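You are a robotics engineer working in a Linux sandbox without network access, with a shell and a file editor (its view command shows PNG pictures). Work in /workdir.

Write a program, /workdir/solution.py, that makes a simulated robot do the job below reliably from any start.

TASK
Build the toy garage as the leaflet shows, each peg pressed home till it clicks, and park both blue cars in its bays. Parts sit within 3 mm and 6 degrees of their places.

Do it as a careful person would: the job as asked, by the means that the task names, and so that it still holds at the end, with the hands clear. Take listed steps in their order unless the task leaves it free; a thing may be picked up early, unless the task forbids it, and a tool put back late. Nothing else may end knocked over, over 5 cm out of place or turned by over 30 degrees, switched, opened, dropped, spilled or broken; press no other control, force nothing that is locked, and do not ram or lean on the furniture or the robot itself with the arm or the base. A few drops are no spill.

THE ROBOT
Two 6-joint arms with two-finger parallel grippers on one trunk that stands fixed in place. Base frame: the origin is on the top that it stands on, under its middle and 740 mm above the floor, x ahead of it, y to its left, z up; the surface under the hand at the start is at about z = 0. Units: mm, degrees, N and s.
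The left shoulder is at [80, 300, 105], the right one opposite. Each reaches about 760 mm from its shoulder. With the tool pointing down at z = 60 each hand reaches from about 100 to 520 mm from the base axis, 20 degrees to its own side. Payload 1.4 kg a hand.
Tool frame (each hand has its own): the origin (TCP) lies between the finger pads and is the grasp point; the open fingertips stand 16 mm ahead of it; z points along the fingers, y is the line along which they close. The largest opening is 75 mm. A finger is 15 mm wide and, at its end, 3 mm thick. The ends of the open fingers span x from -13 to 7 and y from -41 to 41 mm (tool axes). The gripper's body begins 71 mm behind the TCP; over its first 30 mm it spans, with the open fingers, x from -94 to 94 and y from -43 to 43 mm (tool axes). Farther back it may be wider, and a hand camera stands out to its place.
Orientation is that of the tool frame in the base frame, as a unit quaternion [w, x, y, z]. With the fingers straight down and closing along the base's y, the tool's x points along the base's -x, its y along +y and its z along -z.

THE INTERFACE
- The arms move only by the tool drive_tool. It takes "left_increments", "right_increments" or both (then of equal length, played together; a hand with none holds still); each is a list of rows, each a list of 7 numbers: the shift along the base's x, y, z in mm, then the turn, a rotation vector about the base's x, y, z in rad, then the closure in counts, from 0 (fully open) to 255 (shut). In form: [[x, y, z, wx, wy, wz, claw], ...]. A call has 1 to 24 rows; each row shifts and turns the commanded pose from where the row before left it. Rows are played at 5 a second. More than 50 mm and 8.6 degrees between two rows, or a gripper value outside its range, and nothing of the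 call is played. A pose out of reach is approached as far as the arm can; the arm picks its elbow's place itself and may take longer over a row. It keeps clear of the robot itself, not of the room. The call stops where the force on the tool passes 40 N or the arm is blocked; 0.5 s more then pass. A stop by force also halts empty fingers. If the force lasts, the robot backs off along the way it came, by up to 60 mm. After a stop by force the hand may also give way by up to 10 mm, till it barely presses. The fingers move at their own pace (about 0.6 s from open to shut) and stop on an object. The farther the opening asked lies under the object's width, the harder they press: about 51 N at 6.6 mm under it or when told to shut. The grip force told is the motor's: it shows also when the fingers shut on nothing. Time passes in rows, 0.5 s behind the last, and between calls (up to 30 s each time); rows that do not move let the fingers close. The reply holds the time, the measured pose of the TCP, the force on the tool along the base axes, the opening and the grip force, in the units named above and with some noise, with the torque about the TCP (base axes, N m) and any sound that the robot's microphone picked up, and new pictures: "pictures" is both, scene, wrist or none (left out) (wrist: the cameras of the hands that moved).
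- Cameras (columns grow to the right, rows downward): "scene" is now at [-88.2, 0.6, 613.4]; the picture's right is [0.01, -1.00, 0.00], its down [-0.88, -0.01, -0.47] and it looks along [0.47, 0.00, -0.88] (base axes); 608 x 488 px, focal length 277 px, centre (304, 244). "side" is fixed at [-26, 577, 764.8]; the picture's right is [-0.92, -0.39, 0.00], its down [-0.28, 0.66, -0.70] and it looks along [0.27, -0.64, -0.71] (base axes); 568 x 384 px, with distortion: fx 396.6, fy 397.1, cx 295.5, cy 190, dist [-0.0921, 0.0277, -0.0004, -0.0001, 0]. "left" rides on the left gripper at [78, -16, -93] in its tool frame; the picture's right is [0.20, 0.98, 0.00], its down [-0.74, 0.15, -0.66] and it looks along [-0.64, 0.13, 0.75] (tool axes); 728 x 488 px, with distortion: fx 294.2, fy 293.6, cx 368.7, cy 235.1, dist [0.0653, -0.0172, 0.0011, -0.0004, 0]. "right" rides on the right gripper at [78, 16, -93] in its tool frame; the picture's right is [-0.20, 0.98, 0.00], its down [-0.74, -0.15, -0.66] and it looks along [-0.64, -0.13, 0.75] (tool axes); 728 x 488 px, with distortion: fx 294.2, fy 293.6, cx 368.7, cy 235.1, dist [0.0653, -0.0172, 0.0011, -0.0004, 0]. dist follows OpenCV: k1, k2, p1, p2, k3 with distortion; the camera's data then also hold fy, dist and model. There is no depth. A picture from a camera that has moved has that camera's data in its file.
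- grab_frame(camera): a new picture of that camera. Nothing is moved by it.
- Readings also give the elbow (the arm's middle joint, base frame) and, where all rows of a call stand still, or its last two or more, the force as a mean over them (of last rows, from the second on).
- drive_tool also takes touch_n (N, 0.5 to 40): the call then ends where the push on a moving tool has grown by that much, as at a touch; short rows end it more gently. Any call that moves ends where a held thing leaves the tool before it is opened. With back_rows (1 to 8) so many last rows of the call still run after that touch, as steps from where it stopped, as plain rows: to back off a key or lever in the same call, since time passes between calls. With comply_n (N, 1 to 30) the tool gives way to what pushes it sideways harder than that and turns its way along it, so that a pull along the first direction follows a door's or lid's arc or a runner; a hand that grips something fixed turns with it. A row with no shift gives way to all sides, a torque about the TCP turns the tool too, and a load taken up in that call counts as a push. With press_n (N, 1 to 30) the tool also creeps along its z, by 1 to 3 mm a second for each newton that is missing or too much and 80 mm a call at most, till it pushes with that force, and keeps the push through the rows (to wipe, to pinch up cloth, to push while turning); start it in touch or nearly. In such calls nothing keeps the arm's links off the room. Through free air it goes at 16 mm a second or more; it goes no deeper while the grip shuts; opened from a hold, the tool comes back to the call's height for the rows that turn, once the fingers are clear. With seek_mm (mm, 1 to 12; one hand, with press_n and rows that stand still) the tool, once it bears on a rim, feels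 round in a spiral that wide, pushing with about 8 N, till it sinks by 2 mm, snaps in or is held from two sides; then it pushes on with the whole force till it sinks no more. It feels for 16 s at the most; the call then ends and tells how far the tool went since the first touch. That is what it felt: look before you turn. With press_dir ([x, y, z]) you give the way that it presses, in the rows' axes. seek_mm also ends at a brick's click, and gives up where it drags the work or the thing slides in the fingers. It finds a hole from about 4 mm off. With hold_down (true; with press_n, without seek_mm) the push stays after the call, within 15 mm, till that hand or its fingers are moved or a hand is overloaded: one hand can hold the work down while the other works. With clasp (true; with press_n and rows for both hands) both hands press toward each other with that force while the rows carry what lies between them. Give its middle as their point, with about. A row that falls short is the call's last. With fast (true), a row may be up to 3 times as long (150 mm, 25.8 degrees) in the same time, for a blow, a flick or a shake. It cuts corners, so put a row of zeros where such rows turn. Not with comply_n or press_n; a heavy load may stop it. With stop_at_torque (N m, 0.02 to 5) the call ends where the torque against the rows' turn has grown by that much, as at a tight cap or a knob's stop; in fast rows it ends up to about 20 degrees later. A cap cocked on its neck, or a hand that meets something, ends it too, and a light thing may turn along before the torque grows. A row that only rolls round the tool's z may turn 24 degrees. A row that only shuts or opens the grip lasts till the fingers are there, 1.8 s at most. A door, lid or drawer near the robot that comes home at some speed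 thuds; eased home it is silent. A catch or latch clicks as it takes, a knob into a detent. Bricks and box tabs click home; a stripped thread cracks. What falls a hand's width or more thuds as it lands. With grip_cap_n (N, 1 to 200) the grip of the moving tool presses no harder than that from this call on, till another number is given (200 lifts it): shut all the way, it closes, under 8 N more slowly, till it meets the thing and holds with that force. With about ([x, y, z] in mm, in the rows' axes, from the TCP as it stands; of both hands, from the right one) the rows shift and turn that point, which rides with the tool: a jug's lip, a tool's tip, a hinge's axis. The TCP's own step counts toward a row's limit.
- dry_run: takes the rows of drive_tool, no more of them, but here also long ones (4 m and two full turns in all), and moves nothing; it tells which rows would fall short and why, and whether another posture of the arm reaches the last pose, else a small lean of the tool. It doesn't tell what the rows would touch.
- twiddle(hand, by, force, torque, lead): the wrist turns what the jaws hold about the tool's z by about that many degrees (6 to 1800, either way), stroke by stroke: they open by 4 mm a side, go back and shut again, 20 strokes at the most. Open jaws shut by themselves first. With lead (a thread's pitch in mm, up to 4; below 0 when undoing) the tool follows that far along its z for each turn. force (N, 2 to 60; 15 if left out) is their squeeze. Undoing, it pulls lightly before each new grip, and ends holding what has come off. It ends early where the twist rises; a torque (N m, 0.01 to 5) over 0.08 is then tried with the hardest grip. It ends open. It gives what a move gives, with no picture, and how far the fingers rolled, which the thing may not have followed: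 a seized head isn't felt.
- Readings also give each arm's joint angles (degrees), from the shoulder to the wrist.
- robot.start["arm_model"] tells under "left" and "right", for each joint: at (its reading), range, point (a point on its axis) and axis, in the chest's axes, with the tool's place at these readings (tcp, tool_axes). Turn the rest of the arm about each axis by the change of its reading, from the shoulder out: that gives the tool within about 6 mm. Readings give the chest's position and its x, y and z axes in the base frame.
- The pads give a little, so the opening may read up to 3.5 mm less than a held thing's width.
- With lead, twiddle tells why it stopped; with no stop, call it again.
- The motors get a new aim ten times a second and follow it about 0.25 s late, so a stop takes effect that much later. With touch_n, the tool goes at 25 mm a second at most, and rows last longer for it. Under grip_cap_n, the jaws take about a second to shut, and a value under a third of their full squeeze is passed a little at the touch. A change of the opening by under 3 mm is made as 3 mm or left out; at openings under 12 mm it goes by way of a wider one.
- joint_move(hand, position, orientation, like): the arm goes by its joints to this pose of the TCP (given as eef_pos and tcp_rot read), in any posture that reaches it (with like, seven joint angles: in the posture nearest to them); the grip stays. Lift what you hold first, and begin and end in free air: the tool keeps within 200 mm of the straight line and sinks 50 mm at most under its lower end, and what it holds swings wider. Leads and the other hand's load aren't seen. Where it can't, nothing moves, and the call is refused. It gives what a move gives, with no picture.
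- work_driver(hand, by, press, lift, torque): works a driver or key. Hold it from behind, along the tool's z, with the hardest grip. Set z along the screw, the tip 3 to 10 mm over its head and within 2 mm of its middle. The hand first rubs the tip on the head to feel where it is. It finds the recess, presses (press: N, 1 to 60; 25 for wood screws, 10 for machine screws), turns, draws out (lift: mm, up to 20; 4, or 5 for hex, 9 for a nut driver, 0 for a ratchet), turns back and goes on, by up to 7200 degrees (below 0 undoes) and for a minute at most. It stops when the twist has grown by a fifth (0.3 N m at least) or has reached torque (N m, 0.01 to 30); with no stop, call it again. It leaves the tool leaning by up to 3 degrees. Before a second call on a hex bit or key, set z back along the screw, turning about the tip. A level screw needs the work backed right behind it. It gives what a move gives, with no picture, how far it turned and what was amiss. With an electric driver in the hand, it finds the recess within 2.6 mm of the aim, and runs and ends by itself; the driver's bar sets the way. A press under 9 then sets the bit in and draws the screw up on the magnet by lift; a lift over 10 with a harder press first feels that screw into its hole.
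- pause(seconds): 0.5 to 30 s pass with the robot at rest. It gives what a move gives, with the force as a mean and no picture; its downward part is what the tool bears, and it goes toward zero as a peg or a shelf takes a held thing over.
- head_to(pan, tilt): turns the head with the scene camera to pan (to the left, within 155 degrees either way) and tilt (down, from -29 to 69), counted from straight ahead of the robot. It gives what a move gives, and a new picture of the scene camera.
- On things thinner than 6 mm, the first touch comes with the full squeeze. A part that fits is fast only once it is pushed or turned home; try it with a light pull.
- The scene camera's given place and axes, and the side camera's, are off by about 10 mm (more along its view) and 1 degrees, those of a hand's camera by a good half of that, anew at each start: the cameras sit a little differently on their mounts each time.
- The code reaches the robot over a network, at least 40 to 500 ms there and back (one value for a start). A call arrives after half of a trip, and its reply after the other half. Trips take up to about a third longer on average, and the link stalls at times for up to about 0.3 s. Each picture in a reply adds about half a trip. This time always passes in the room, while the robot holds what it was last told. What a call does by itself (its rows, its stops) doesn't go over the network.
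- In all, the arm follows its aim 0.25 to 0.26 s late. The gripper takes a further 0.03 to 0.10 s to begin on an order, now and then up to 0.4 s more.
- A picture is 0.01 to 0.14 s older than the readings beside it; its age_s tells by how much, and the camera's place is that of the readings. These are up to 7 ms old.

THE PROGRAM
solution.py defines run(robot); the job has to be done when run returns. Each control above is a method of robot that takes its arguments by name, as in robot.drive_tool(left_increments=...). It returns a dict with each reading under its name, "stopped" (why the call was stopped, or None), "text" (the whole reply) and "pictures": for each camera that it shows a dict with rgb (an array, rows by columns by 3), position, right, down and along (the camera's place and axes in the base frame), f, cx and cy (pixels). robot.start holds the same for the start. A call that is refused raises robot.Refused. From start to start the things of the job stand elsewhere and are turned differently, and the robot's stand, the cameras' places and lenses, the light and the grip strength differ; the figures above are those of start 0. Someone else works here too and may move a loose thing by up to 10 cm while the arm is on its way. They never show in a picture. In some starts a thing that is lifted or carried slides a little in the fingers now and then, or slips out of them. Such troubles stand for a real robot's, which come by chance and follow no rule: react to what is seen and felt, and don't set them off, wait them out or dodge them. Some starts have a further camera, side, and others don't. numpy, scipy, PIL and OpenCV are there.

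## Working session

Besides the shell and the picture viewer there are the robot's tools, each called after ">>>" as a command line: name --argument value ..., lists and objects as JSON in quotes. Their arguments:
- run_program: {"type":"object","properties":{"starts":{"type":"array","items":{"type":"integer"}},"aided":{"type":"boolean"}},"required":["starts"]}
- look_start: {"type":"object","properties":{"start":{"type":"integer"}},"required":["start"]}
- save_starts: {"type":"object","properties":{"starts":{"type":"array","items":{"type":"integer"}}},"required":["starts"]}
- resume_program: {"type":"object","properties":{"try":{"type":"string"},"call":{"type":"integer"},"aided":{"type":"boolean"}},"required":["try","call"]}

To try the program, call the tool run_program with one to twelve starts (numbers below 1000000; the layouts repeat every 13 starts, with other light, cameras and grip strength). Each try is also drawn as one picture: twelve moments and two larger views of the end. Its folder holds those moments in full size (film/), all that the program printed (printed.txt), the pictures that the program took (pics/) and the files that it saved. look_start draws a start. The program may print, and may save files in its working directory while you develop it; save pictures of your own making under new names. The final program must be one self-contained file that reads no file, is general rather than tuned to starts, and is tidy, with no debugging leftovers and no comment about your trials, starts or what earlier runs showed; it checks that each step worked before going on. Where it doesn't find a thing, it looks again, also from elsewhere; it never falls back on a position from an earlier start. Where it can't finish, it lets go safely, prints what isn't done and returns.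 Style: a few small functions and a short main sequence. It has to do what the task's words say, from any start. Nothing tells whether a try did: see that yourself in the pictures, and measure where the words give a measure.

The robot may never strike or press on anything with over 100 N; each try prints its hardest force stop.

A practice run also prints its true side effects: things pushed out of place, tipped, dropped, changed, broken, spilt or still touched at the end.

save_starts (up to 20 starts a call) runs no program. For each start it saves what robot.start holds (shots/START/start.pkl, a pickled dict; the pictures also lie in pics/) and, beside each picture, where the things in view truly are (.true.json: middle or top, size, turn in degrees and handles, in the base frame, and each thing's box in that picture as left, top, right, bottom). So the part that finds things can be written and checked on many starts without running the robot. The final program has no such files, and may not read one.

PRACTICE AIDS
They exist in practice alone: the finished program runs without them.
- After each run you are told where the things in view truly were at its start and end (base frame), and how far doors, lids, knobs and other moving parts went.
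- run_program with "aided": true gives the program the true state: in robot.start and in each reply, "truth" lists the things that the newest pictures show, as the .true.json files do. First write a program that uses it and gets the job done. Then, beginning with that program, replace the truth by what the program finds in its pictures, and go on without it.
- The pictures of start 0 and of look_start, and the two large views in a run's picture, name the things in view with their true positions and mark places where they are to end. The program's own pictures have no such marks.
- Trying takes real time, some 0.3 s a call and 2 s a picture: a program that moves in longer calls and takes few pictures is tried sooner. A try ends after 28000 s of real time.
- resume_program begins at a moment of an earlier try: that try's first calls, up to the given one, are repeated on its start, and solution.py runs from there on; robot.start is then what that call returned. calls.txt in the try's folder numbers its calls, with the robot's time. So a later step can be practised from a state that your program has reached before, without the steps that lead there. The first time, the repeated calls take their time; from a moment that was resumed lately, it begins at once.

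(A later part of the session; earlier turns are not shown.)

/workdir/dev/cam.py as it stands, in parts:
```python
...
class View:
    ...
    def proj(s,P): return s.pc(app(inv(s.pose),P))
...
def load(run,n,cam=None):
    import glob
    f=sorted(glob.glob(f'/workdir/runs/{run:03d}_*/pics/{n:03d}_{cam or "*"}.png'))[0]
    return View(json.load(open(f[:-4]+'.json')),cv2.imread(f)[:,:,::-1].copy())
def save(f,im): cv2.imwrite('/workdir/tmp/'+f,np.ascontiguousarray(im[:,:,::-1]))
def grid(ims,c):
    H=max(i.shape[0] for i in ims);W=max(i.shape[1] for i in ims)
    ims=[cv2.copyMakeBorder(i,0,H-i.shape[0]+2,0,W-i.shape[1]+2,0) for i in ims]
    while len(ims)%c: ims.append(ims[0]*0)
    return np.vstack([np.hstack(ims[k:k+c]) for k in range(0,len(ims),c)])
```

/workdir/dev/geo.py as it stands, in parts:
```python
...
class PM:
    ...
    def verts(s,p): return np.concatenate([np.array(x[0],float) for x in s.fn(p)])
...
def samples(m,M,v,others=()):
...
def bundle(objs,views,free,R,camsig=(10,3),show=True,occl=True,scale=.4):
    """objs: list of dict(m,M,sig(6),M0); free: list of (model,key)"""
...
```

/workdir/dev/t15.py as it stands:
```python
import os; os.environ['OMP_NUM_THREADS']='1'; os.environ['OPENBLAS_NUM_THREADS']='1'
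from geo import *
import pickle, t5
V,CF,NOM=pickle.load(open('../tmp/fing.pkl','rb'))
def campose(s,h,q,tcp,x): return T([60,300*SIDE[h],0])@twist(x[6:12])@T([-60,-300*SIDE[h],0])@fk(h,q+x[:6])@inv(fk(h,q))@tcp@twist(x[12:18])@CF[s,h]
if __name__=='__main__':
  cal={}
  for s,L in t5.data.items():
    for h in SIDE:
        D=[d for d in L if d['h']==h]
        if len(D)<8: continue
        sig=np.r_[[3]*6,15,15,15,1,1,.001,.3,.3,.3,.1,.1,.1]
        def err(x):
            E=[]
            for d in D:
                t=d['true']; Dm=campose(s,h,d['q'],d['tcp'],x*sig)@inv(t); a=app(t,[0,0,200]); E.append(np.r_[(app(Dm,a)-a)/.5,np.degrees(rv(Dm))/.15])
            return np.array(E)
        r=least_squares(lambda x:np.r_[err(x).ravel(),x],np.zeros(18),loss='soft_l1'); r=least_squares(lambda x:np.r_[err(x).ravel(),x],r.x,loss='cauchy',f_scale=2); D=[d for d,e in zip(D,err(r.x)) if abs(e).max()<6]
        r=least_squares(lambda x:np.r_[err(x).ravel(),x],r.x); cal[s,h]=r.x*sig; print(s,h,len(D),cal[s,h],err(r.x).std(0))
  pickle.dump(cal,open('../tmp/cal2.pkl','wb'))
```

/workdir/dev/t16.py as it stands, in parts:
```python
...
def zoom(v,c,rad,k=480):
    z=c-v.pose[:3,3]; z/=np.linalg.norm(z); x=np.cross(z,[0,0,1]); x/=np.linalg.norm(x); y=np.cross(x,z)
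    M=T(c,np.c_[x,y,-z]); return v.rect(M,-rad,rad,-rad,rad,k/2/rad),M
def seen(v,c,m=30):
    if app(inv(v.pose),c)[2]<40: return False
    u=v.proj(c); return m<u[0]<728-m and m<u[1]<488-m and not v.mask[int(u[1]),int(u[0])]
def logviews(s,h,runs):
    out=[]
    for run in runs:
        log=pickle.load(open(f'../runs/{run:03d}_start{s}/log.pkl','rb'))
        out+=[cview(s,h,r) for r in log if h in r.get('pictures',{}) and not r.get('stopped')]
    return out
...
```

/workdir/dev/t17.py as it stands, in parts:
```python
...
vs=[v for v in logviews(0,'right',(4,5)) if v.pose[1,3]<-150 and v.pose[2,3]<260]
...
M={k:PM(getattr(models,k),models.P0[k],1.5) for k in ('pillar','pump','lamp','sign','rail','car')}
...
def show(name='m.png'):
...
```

View /workdir/tmp/m.png

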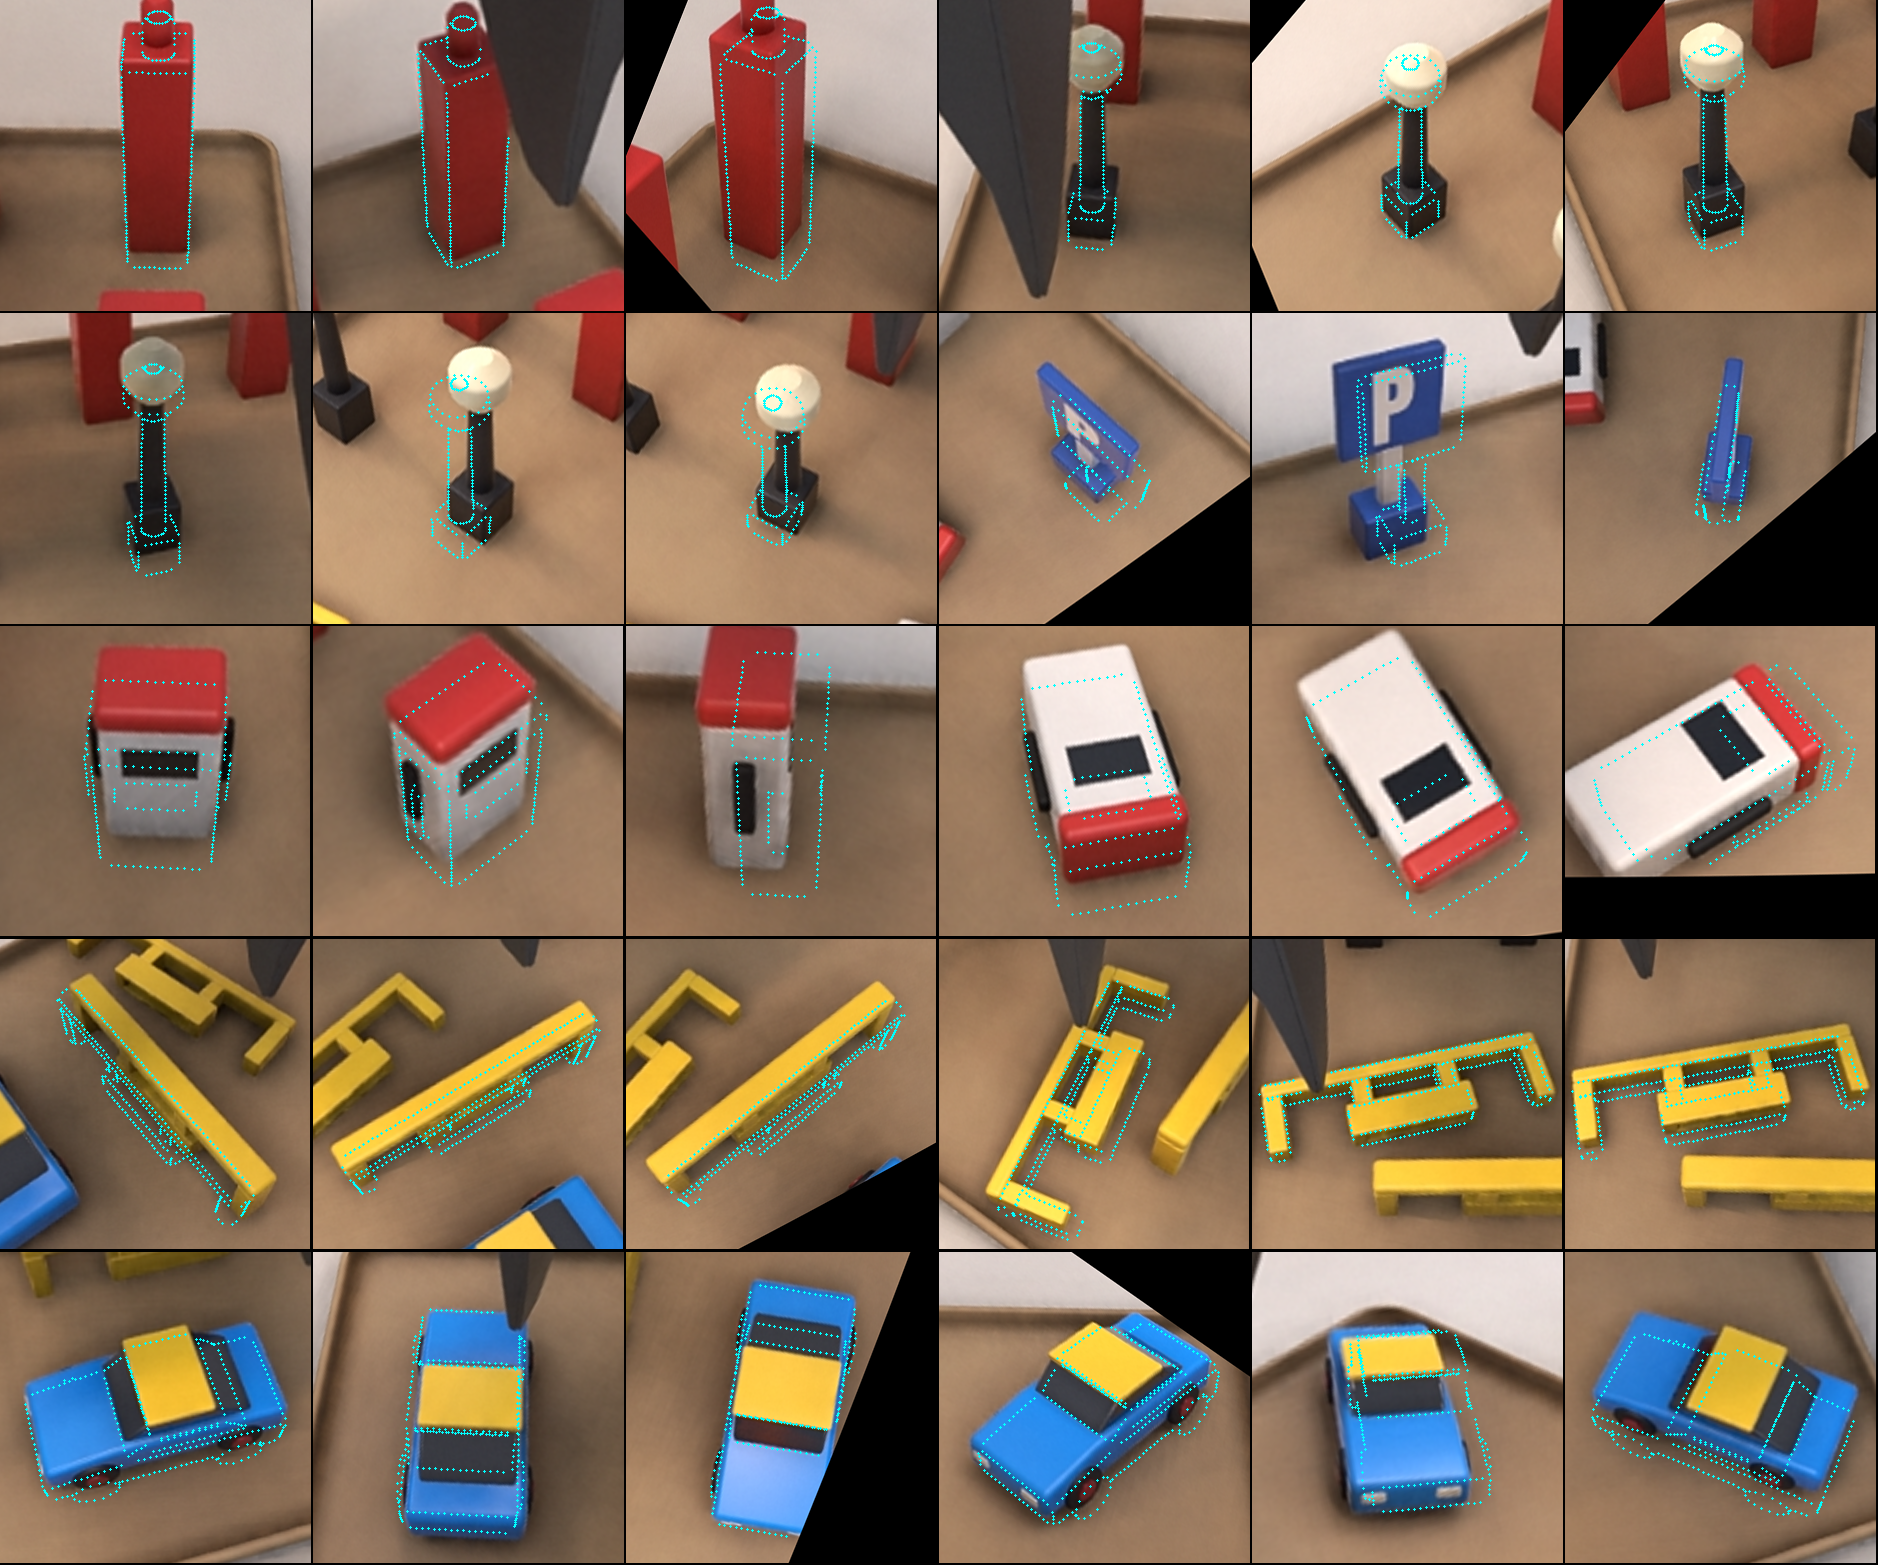

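```bash
cd /workdir/dev && cat > t18.py <<'E'
from t17 import *
def coarse(v,O,rng=12,step=2):
    g=v.rgb.astype(np.float32); g=cv2.GaussianBlur(g,(0,0),1.3); gx,gy=cv2.Sobel(g,-1,1,0),cv2.Sobel(g,-1,0,1)
    P=[];N=[]
    for o in O:
        i,sh,uv,n,sil=samples(o['m'],o['M'],v); m=o['m']; P.append(app(o['M'],m.pts(m.verts(m.p),i))[sil][::2]); N.append(n[sil][::2])
    P=np.concatenate(P);N=np.concatenate(N)
    if len(P)<100: return 0
    D=np.mgrid[-rng:rng+1:step,-rng:rng+1:step,-rng:rng+1:step].reshape(3,-1).T; uv=v.proj(P[None]-D[:,None]).astype(np.float32)
    a=cv2.remap(gx,uv[...,0],uv[...,1],cv2.INTER_LINEAR)*N[:,:1]+cv2.remap(gy,uv[...,0],uv[...,1],cv2.INTER_LINEAR)*N[:,1:]
    sc=np.minimum(np.linalg.norm(a,axis=2),80).mean(1); v.pose=T(D[sc.argmax()])@v.pose; print(len(P),v.pose[:3,3],D[sc.argmax()],sc.max().round(1),np.median(sc).round(1))
    return len(P)
if __name__=='__main__':
    vs[:]=[v for v in vs if coarse(v,O)>400]
    for R in (4,3,3,2): bundle(O,vs,[],R,camsig=(10,1))
    fixed={'pillar':['w','h3'],'pump':['H'],'lamp':[],'sign':['W','H'],'rail':['L','H'],'car':['L','H']}
    free=[(M[k],p) for k in M for p in M[k].p if p not in fixed[k]]
    for R in (3,3,2,2,2,1.5): bundle(O,vs,free,R,camsig=(10,1))
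    for k in M: print(k,{p:round(float(x),2) for p,x in M[k].p.items()})
    for o in O: print(o['k'],(inv(o['M0'])@o['M'])[:3,3],np.degrees(rv(inv(o['M0'])@o['M'])))
    for v in vs: print(v.read[:3,3],v.pose[:3,3]-v.read[:3,3],np.degrees(rv(v.pose@inv(v.read))))
    pickle.dump(([(v.read,v.pose) for v in vs],{k:M[k].p for k in M}),open('../tmp/parts.pkl','wb'))
    show()
E
time python t18.py
```

```text
26
587 [ 313.34 -320.79  200.86] [-4  0 -6] 66.4 27.1
609 [ 298.46 -359.31  198.83] [-4  2 -6] 67.5 28.1
829 [ 292.09 -395.5   193.02] [-6  0 -2] 63.6 29.0
602 [ 349.39 -259.26  187.95] [-6  2 -6] 68.3 25.8
432 [ 386.09 -261.24  156.63] [-6  2 -4] 65.4 26.5
761 [ 252.42 -237.46  162.6 ] [-4 -2 -6] 64.8 30.4
746 [ 237.8  -235.02  175.64] [-2  0 -4] 67.6 31.9
618 [ 242.19 -333.64  160.74] [-6  0 -2] 66.2 28.5
739 [ 274.63 -161.57  159.71] [-6  2 -4] 69.4 29.8
675 [ 169.09 -232.83  160.06] [-4  0 -4] 67.1 34.0
610 [ 219.46 -329.65  157.53] [-4  0 -4] 66.8 30.6
690 [ 253.2  -159.56  160.05] [-4  2 -4] 69.9 31.4
821 [ 164.18 -358.59  188.13] [-4  2 -4] 69.7 36.5
853 [ 196.26 -229.99  214.95] [-2  0 -6] 68.9 33.7
892 [ 194.74 -380.6   195.13] [-4  2 -6] 72.8 36.4
903 [ 217.34 -395.36  205.71] [-4  0 -6] 69.5 36.1
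924 [ 263.5  -444.81  198.44] [-6  2 -4] 71.9 37.2
907 [ 264.47 -445.74  198.31] [-6  2 -4] 73.0 38.0
863 [ 264.67 -445.55  198.51] [-6  2 -4] 74.2 38.4
897 [ 265.17 -445.86  198.43] [-6  2 -4] 72.0 37.0
R 4 n 38632 med 0.587
R 3 n 38450 med 0.456
R 3 n 38459 med 0.453
R 2 n 36910 med 0.402
R 3 n 38360 med 0.239
R 3 n 38925 med 0.206
R 2 n 37808 med 0.191
R 2 n 38101 med 0.193
R 2 n 38076 med 0.188
R 1.5 n 37586 med 0.18
pillar {'w': 18.0, 'h': 70.06, 'bev': 1.0, 'r': 3.78, 'h2': 80.59, 'r2': 3.15, 'h3': 82.0}
pump {'w': 22.05, 'd': 15.09, 'h': 38.86, 'bev': 1.5, 'cw': 22.83, 'cd': 15.88, 'H': 45.0, 'cbev': 1.8, 'nx': 13.59, 'nw': 3.9, 'n0': 14.04, 'n1': 31.93, 'nbev': 1.2, 'dw': 14.06, 'd0': 24.79, 'd1': 33.95}
lamp {'w': 13.82, 'h': 17.88, 'bev': 0.7, 'r0': 3.81, 'r1': 2.91, 'z1': 52.36, 'r2': 4.11, 'r3': 7.6, 'z3': 57.58, 'r4': 7.54, 'z4': 63.51, 'r5': 3.13, 'z5': 67.64}
sign {'w': 12.95, 'd': 18.96, 'h': 15.64, 'bev': 0.8, 'pw': 3.59, 'pd': 5.79, 'z1': 35.26, 't': 3.92, 'W': 28.0, 'H': 63.0, 'bev2': 0.8}
rail {'bl': 40.08, 'bw': 8.99, 'bh': 11.12, 'bev': 0.5, 'L': 90.0, 'rw': 8.63, 'z1': 19.26, 'H': 24.0, 'sx': 14.12, 'sl': 6.03, 'sw': 8.58, 'ex': 42.34, 'el': 5.97, 'ew': 8.58, 'e0': 0.26}
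car {'L': 66.0, 'z0': 4.03, 'zr': 17.0, 'xb': -13.85, 'zb': 17.41, 'zf': 13.99, 'w': 29.29, 'bev': 2.0, 'c0': -10.86, 'c1': 24.89, 'c2': 10.12, 'c3': -5.12, 'zc': 25.5, 'cw': 23.76, 'cbev': 1.0, 'r0': -5.11, 'r1': 12.58, 'rw': 25.21, 'H': 26.0, 'w0': -20.11, 'w1': 20.15, 'wr': 6.4, 'wz': 7.05, 'wy': 16.04}
pillar [-1.09  0.85 -0.  ] [-0.01 -0.    0.45]
pillar [-0.38  1.04 -0.02] [-0.02 -0.01  0.61]
pillar [ 0.12  1.07 -0.06] [-0.02  0.    0.34]
pillar [ 0.73  1.   -0.  ] [-0.01 -0.02  0.91]
lamp [-0.71  0.11  0.03] [0.01 0.01 0.16]
lamp [-0.23  0.18  0.01] [ 0.01 -0.01 -0.05]
sign [ 0.72 -0.27  0.21] [-0.01  0.01  0.01]
pump [0.68 0.34 0.02] [0.01 0.   0.19]
pump [ 0.12  0.09 -0.02] [ 0.19 -0.3  -0.03]
rail [-0.16 -0.75  0.06] [0.   0.   0.04]
rail [ 0.69 -0.01 -0.64] [-0.51 -0.39  0.07]
car [-0.14 -1.26 -0.13] [-0.01  0.01  0.11]
car [ 1.12 -0.17 -0.13] [0.   0.01 0.27]
[ 317.34 -320.79  206.86] [-1.81 -0.95 -3.39] [ 0.86  0.7  -0.29]
[ 302.46 -361.31  204.83] [-2.55 -1.18 -3.83] [ 1.07  1.02 -0.31]
[ 298.09 -395.5   195.02] [-4.31 -1.65 -3.55] [ 0.77  0.97 -0.66]
[ 355.39 -261.26  193.95] [-3.28 -1.37 -2.61] [ 1.31  0.9  -0.11]
[ 392.09 -263.24  160.63] [-3.74 -2.24 -2.43] [ 1.55  0.75 -0.35]
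[ 256.42 -235.46  168.6 ] [-3.07 -0.81 -0.42] [ 0.71  0.83 -0.54]
[ 239.8  -235.02  179.64] [-2.17 -0.82 -1.15] [ 0.76  0.31 -0.44]
[ 248.19 -333.64  162.74] [-4.69 -0.19 -2.1 ] [ 0.68  0.76 -0.52]
[ 280.63 -163.57  163.71] [-4.2   0.3   0.14] [1.09 0.75 0.06]
[ 173.09 -232.83  164.06] [-3.51  0.39  0.2 ] [ 0.85  0.78 -0.58]
[ 223.46 -329.65  161.53] [-4.78  0.33 -1.6 ] [ 0.55  0.61 -0.61]
[ 257.2  -161.56  164.05] [-4.43  0.37  0.8 ] [1.17 0.53 0.04]
[ 168.18 -360.59  192.13] [-4.05 -0.13 -2.72] [ 1.18  0.55 -0.23]
[ 198.26 -229.99  220.95] [-2.04 -0.12  0.22] [ 0.76  0.53 -0.37]
[ 198.74 -382.6   201.13] [-4.46 -1.   -2.27] [ 1.06  1.   -0.27]
[ 221.34 -395.36  211.71] [-4.78 -1.95 -2.61] [ 1.1   0.75 -0.68]
[ 269.5  -446.81  202.44] [-4.21 -1.56 -3.63] [ 0.9   0.92 -0.23]
[ 270.47 -447.74  202.31] [-4.12 -1.46 -3.58] [ 0.84  0.89 -0.16]
[ 270.67 -447.55  202.51] [-4.22 -1.59 -3.79] [ 0.91  0.85 -0.18]
[ 271.17 -447.86  202.43] [-4.26 -1.59 -3.94] [ 0.96  0.75 -0.22]
real	1m4.334s
user	1m2.488s
sys	0m2.014s
```

View /workdir/tmp/m.png

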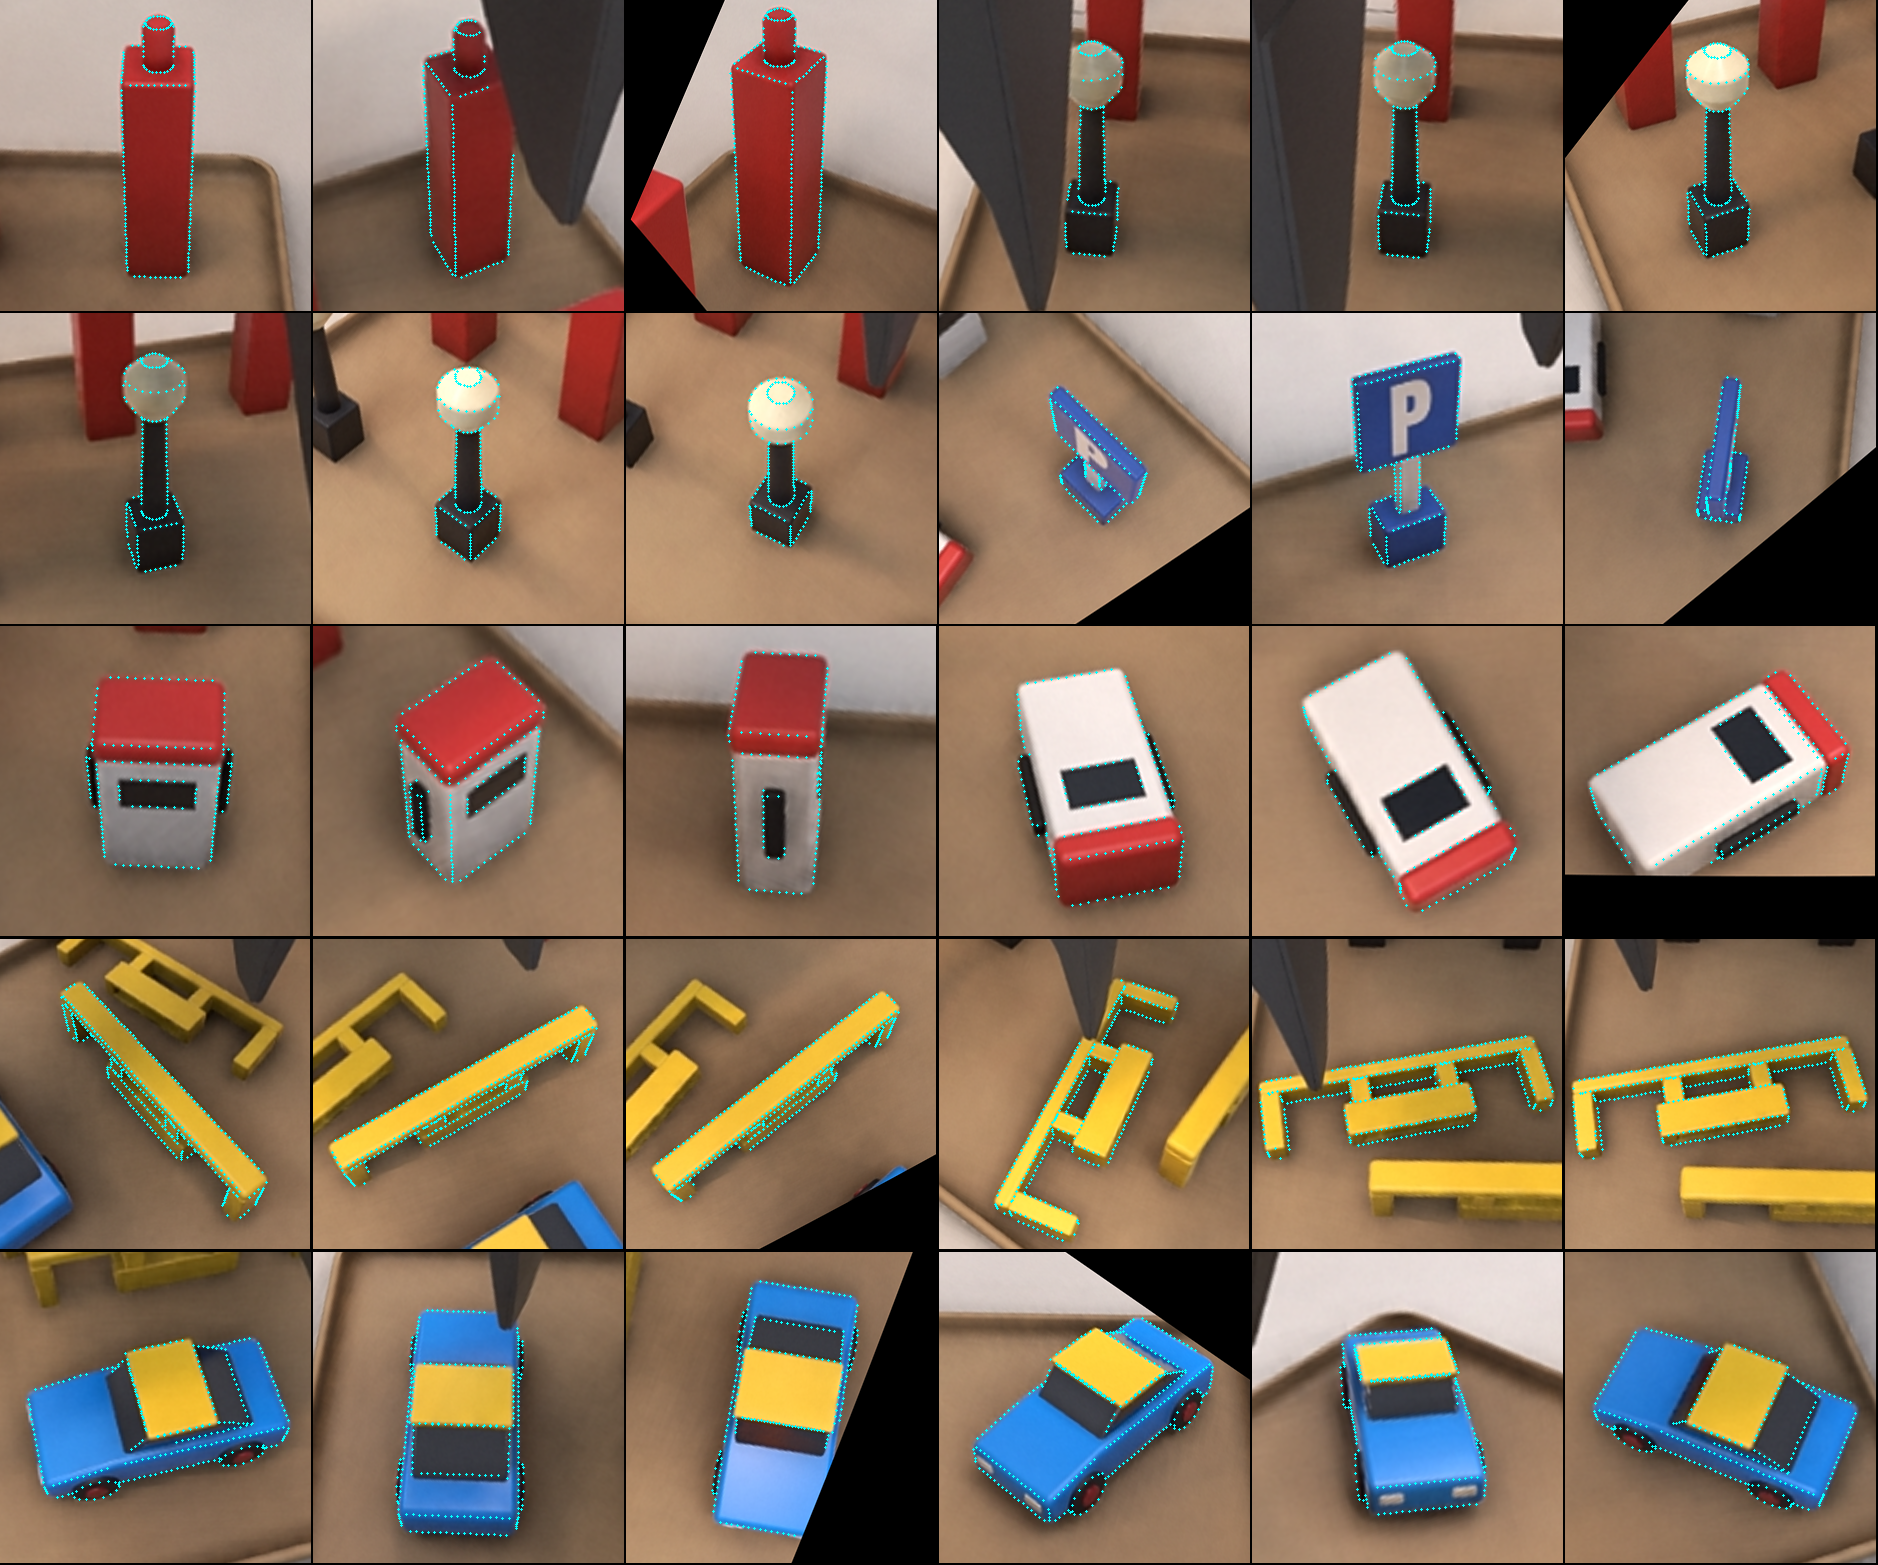

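```bash
cd /workdir/dev
cat > t19.py <<'E'
from t16 import *
ims=[]
for s,runs in ((0,(4,5)),(2,(5,)),(6,(5,))):
    vs=logviews(s,'left',runs); tr=json.load(open(f'../shots/{s}/pics/000_scene.true.json'))['things']
    for t in tr:
        if t['name'] in('garage ramp','parking deck'):
            print(s,t); c=np.array(t['centre']); L=sorted([v for v in vs if seen(v,c)],key=lambda v:np.linalg.norm(v.pose[:3,3]-c))
            ims+=[zoom(v,c,80 if 'ramp' in t['name'] else 110,380)[0] for v in L[:(5 if s==0 else 3 if 'ramp' in t['name'] else 2)]]
save('m.png',grid(ims,5))
E
python t19.py
```

```text
0 {'name': 'parking deck', 'centre': [399.0, 291.0, 25.0], 'size': [150.0, 164.0, 22.0], 'yaw': -90.0, 'tilt': 0, 'foot_top_z': [14.0, 36.0], 'box': [167, 173, 232, 222]}
0 {'name': 'garage ramp', 'centre': [254.0, 289.0, 45.0], 'size': [121.0, 48.0, 82.0], 'yaw': -90.0, 'tilt': 0, 'foot_top_z': [4.0, 86.0], 'box': [152, 219, 219, 253]}
2 {'name': 'parking deck', 'centre': [400.0, 490.0, 25.0], 'size': [150.0, 164.0, 22.0], 'yaw': -90.0, 'tilt': 0, 'foot_top_z': [14.0, 36.0], 'box': [187, 141, 255, 182]}
2 {'name': 'garage ramp', 'centre': [252.0, 516.0, 28.0], 'size': [121.0, 48.0, 82.0], 'yaw': -77.0, 'tilt': 90, 'foot_top_z': [4.0, 52.0], 'box': [158, 168, 197, 200]}
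6 {'name': 'parking deck', 'centre': [354.0, 547.0, 25.0], 'size': [150.0, 164.0, 22.0], 'yaw': -7.0, 'tilt': 0, 'foot_top_z': [14.0, 36.0], 'box': [179, 93, 215, 142]}
6 {'name': 'garage ramp', 'centre': [198.0, 586.0, 28.0], 'size': [121.0, 48.0, 82.0], 'yaw': -87.0, 'tilt': 90, 'foot_top_z': [4.0, 52.0], 'box': [140, 123, 202, 157]}
```

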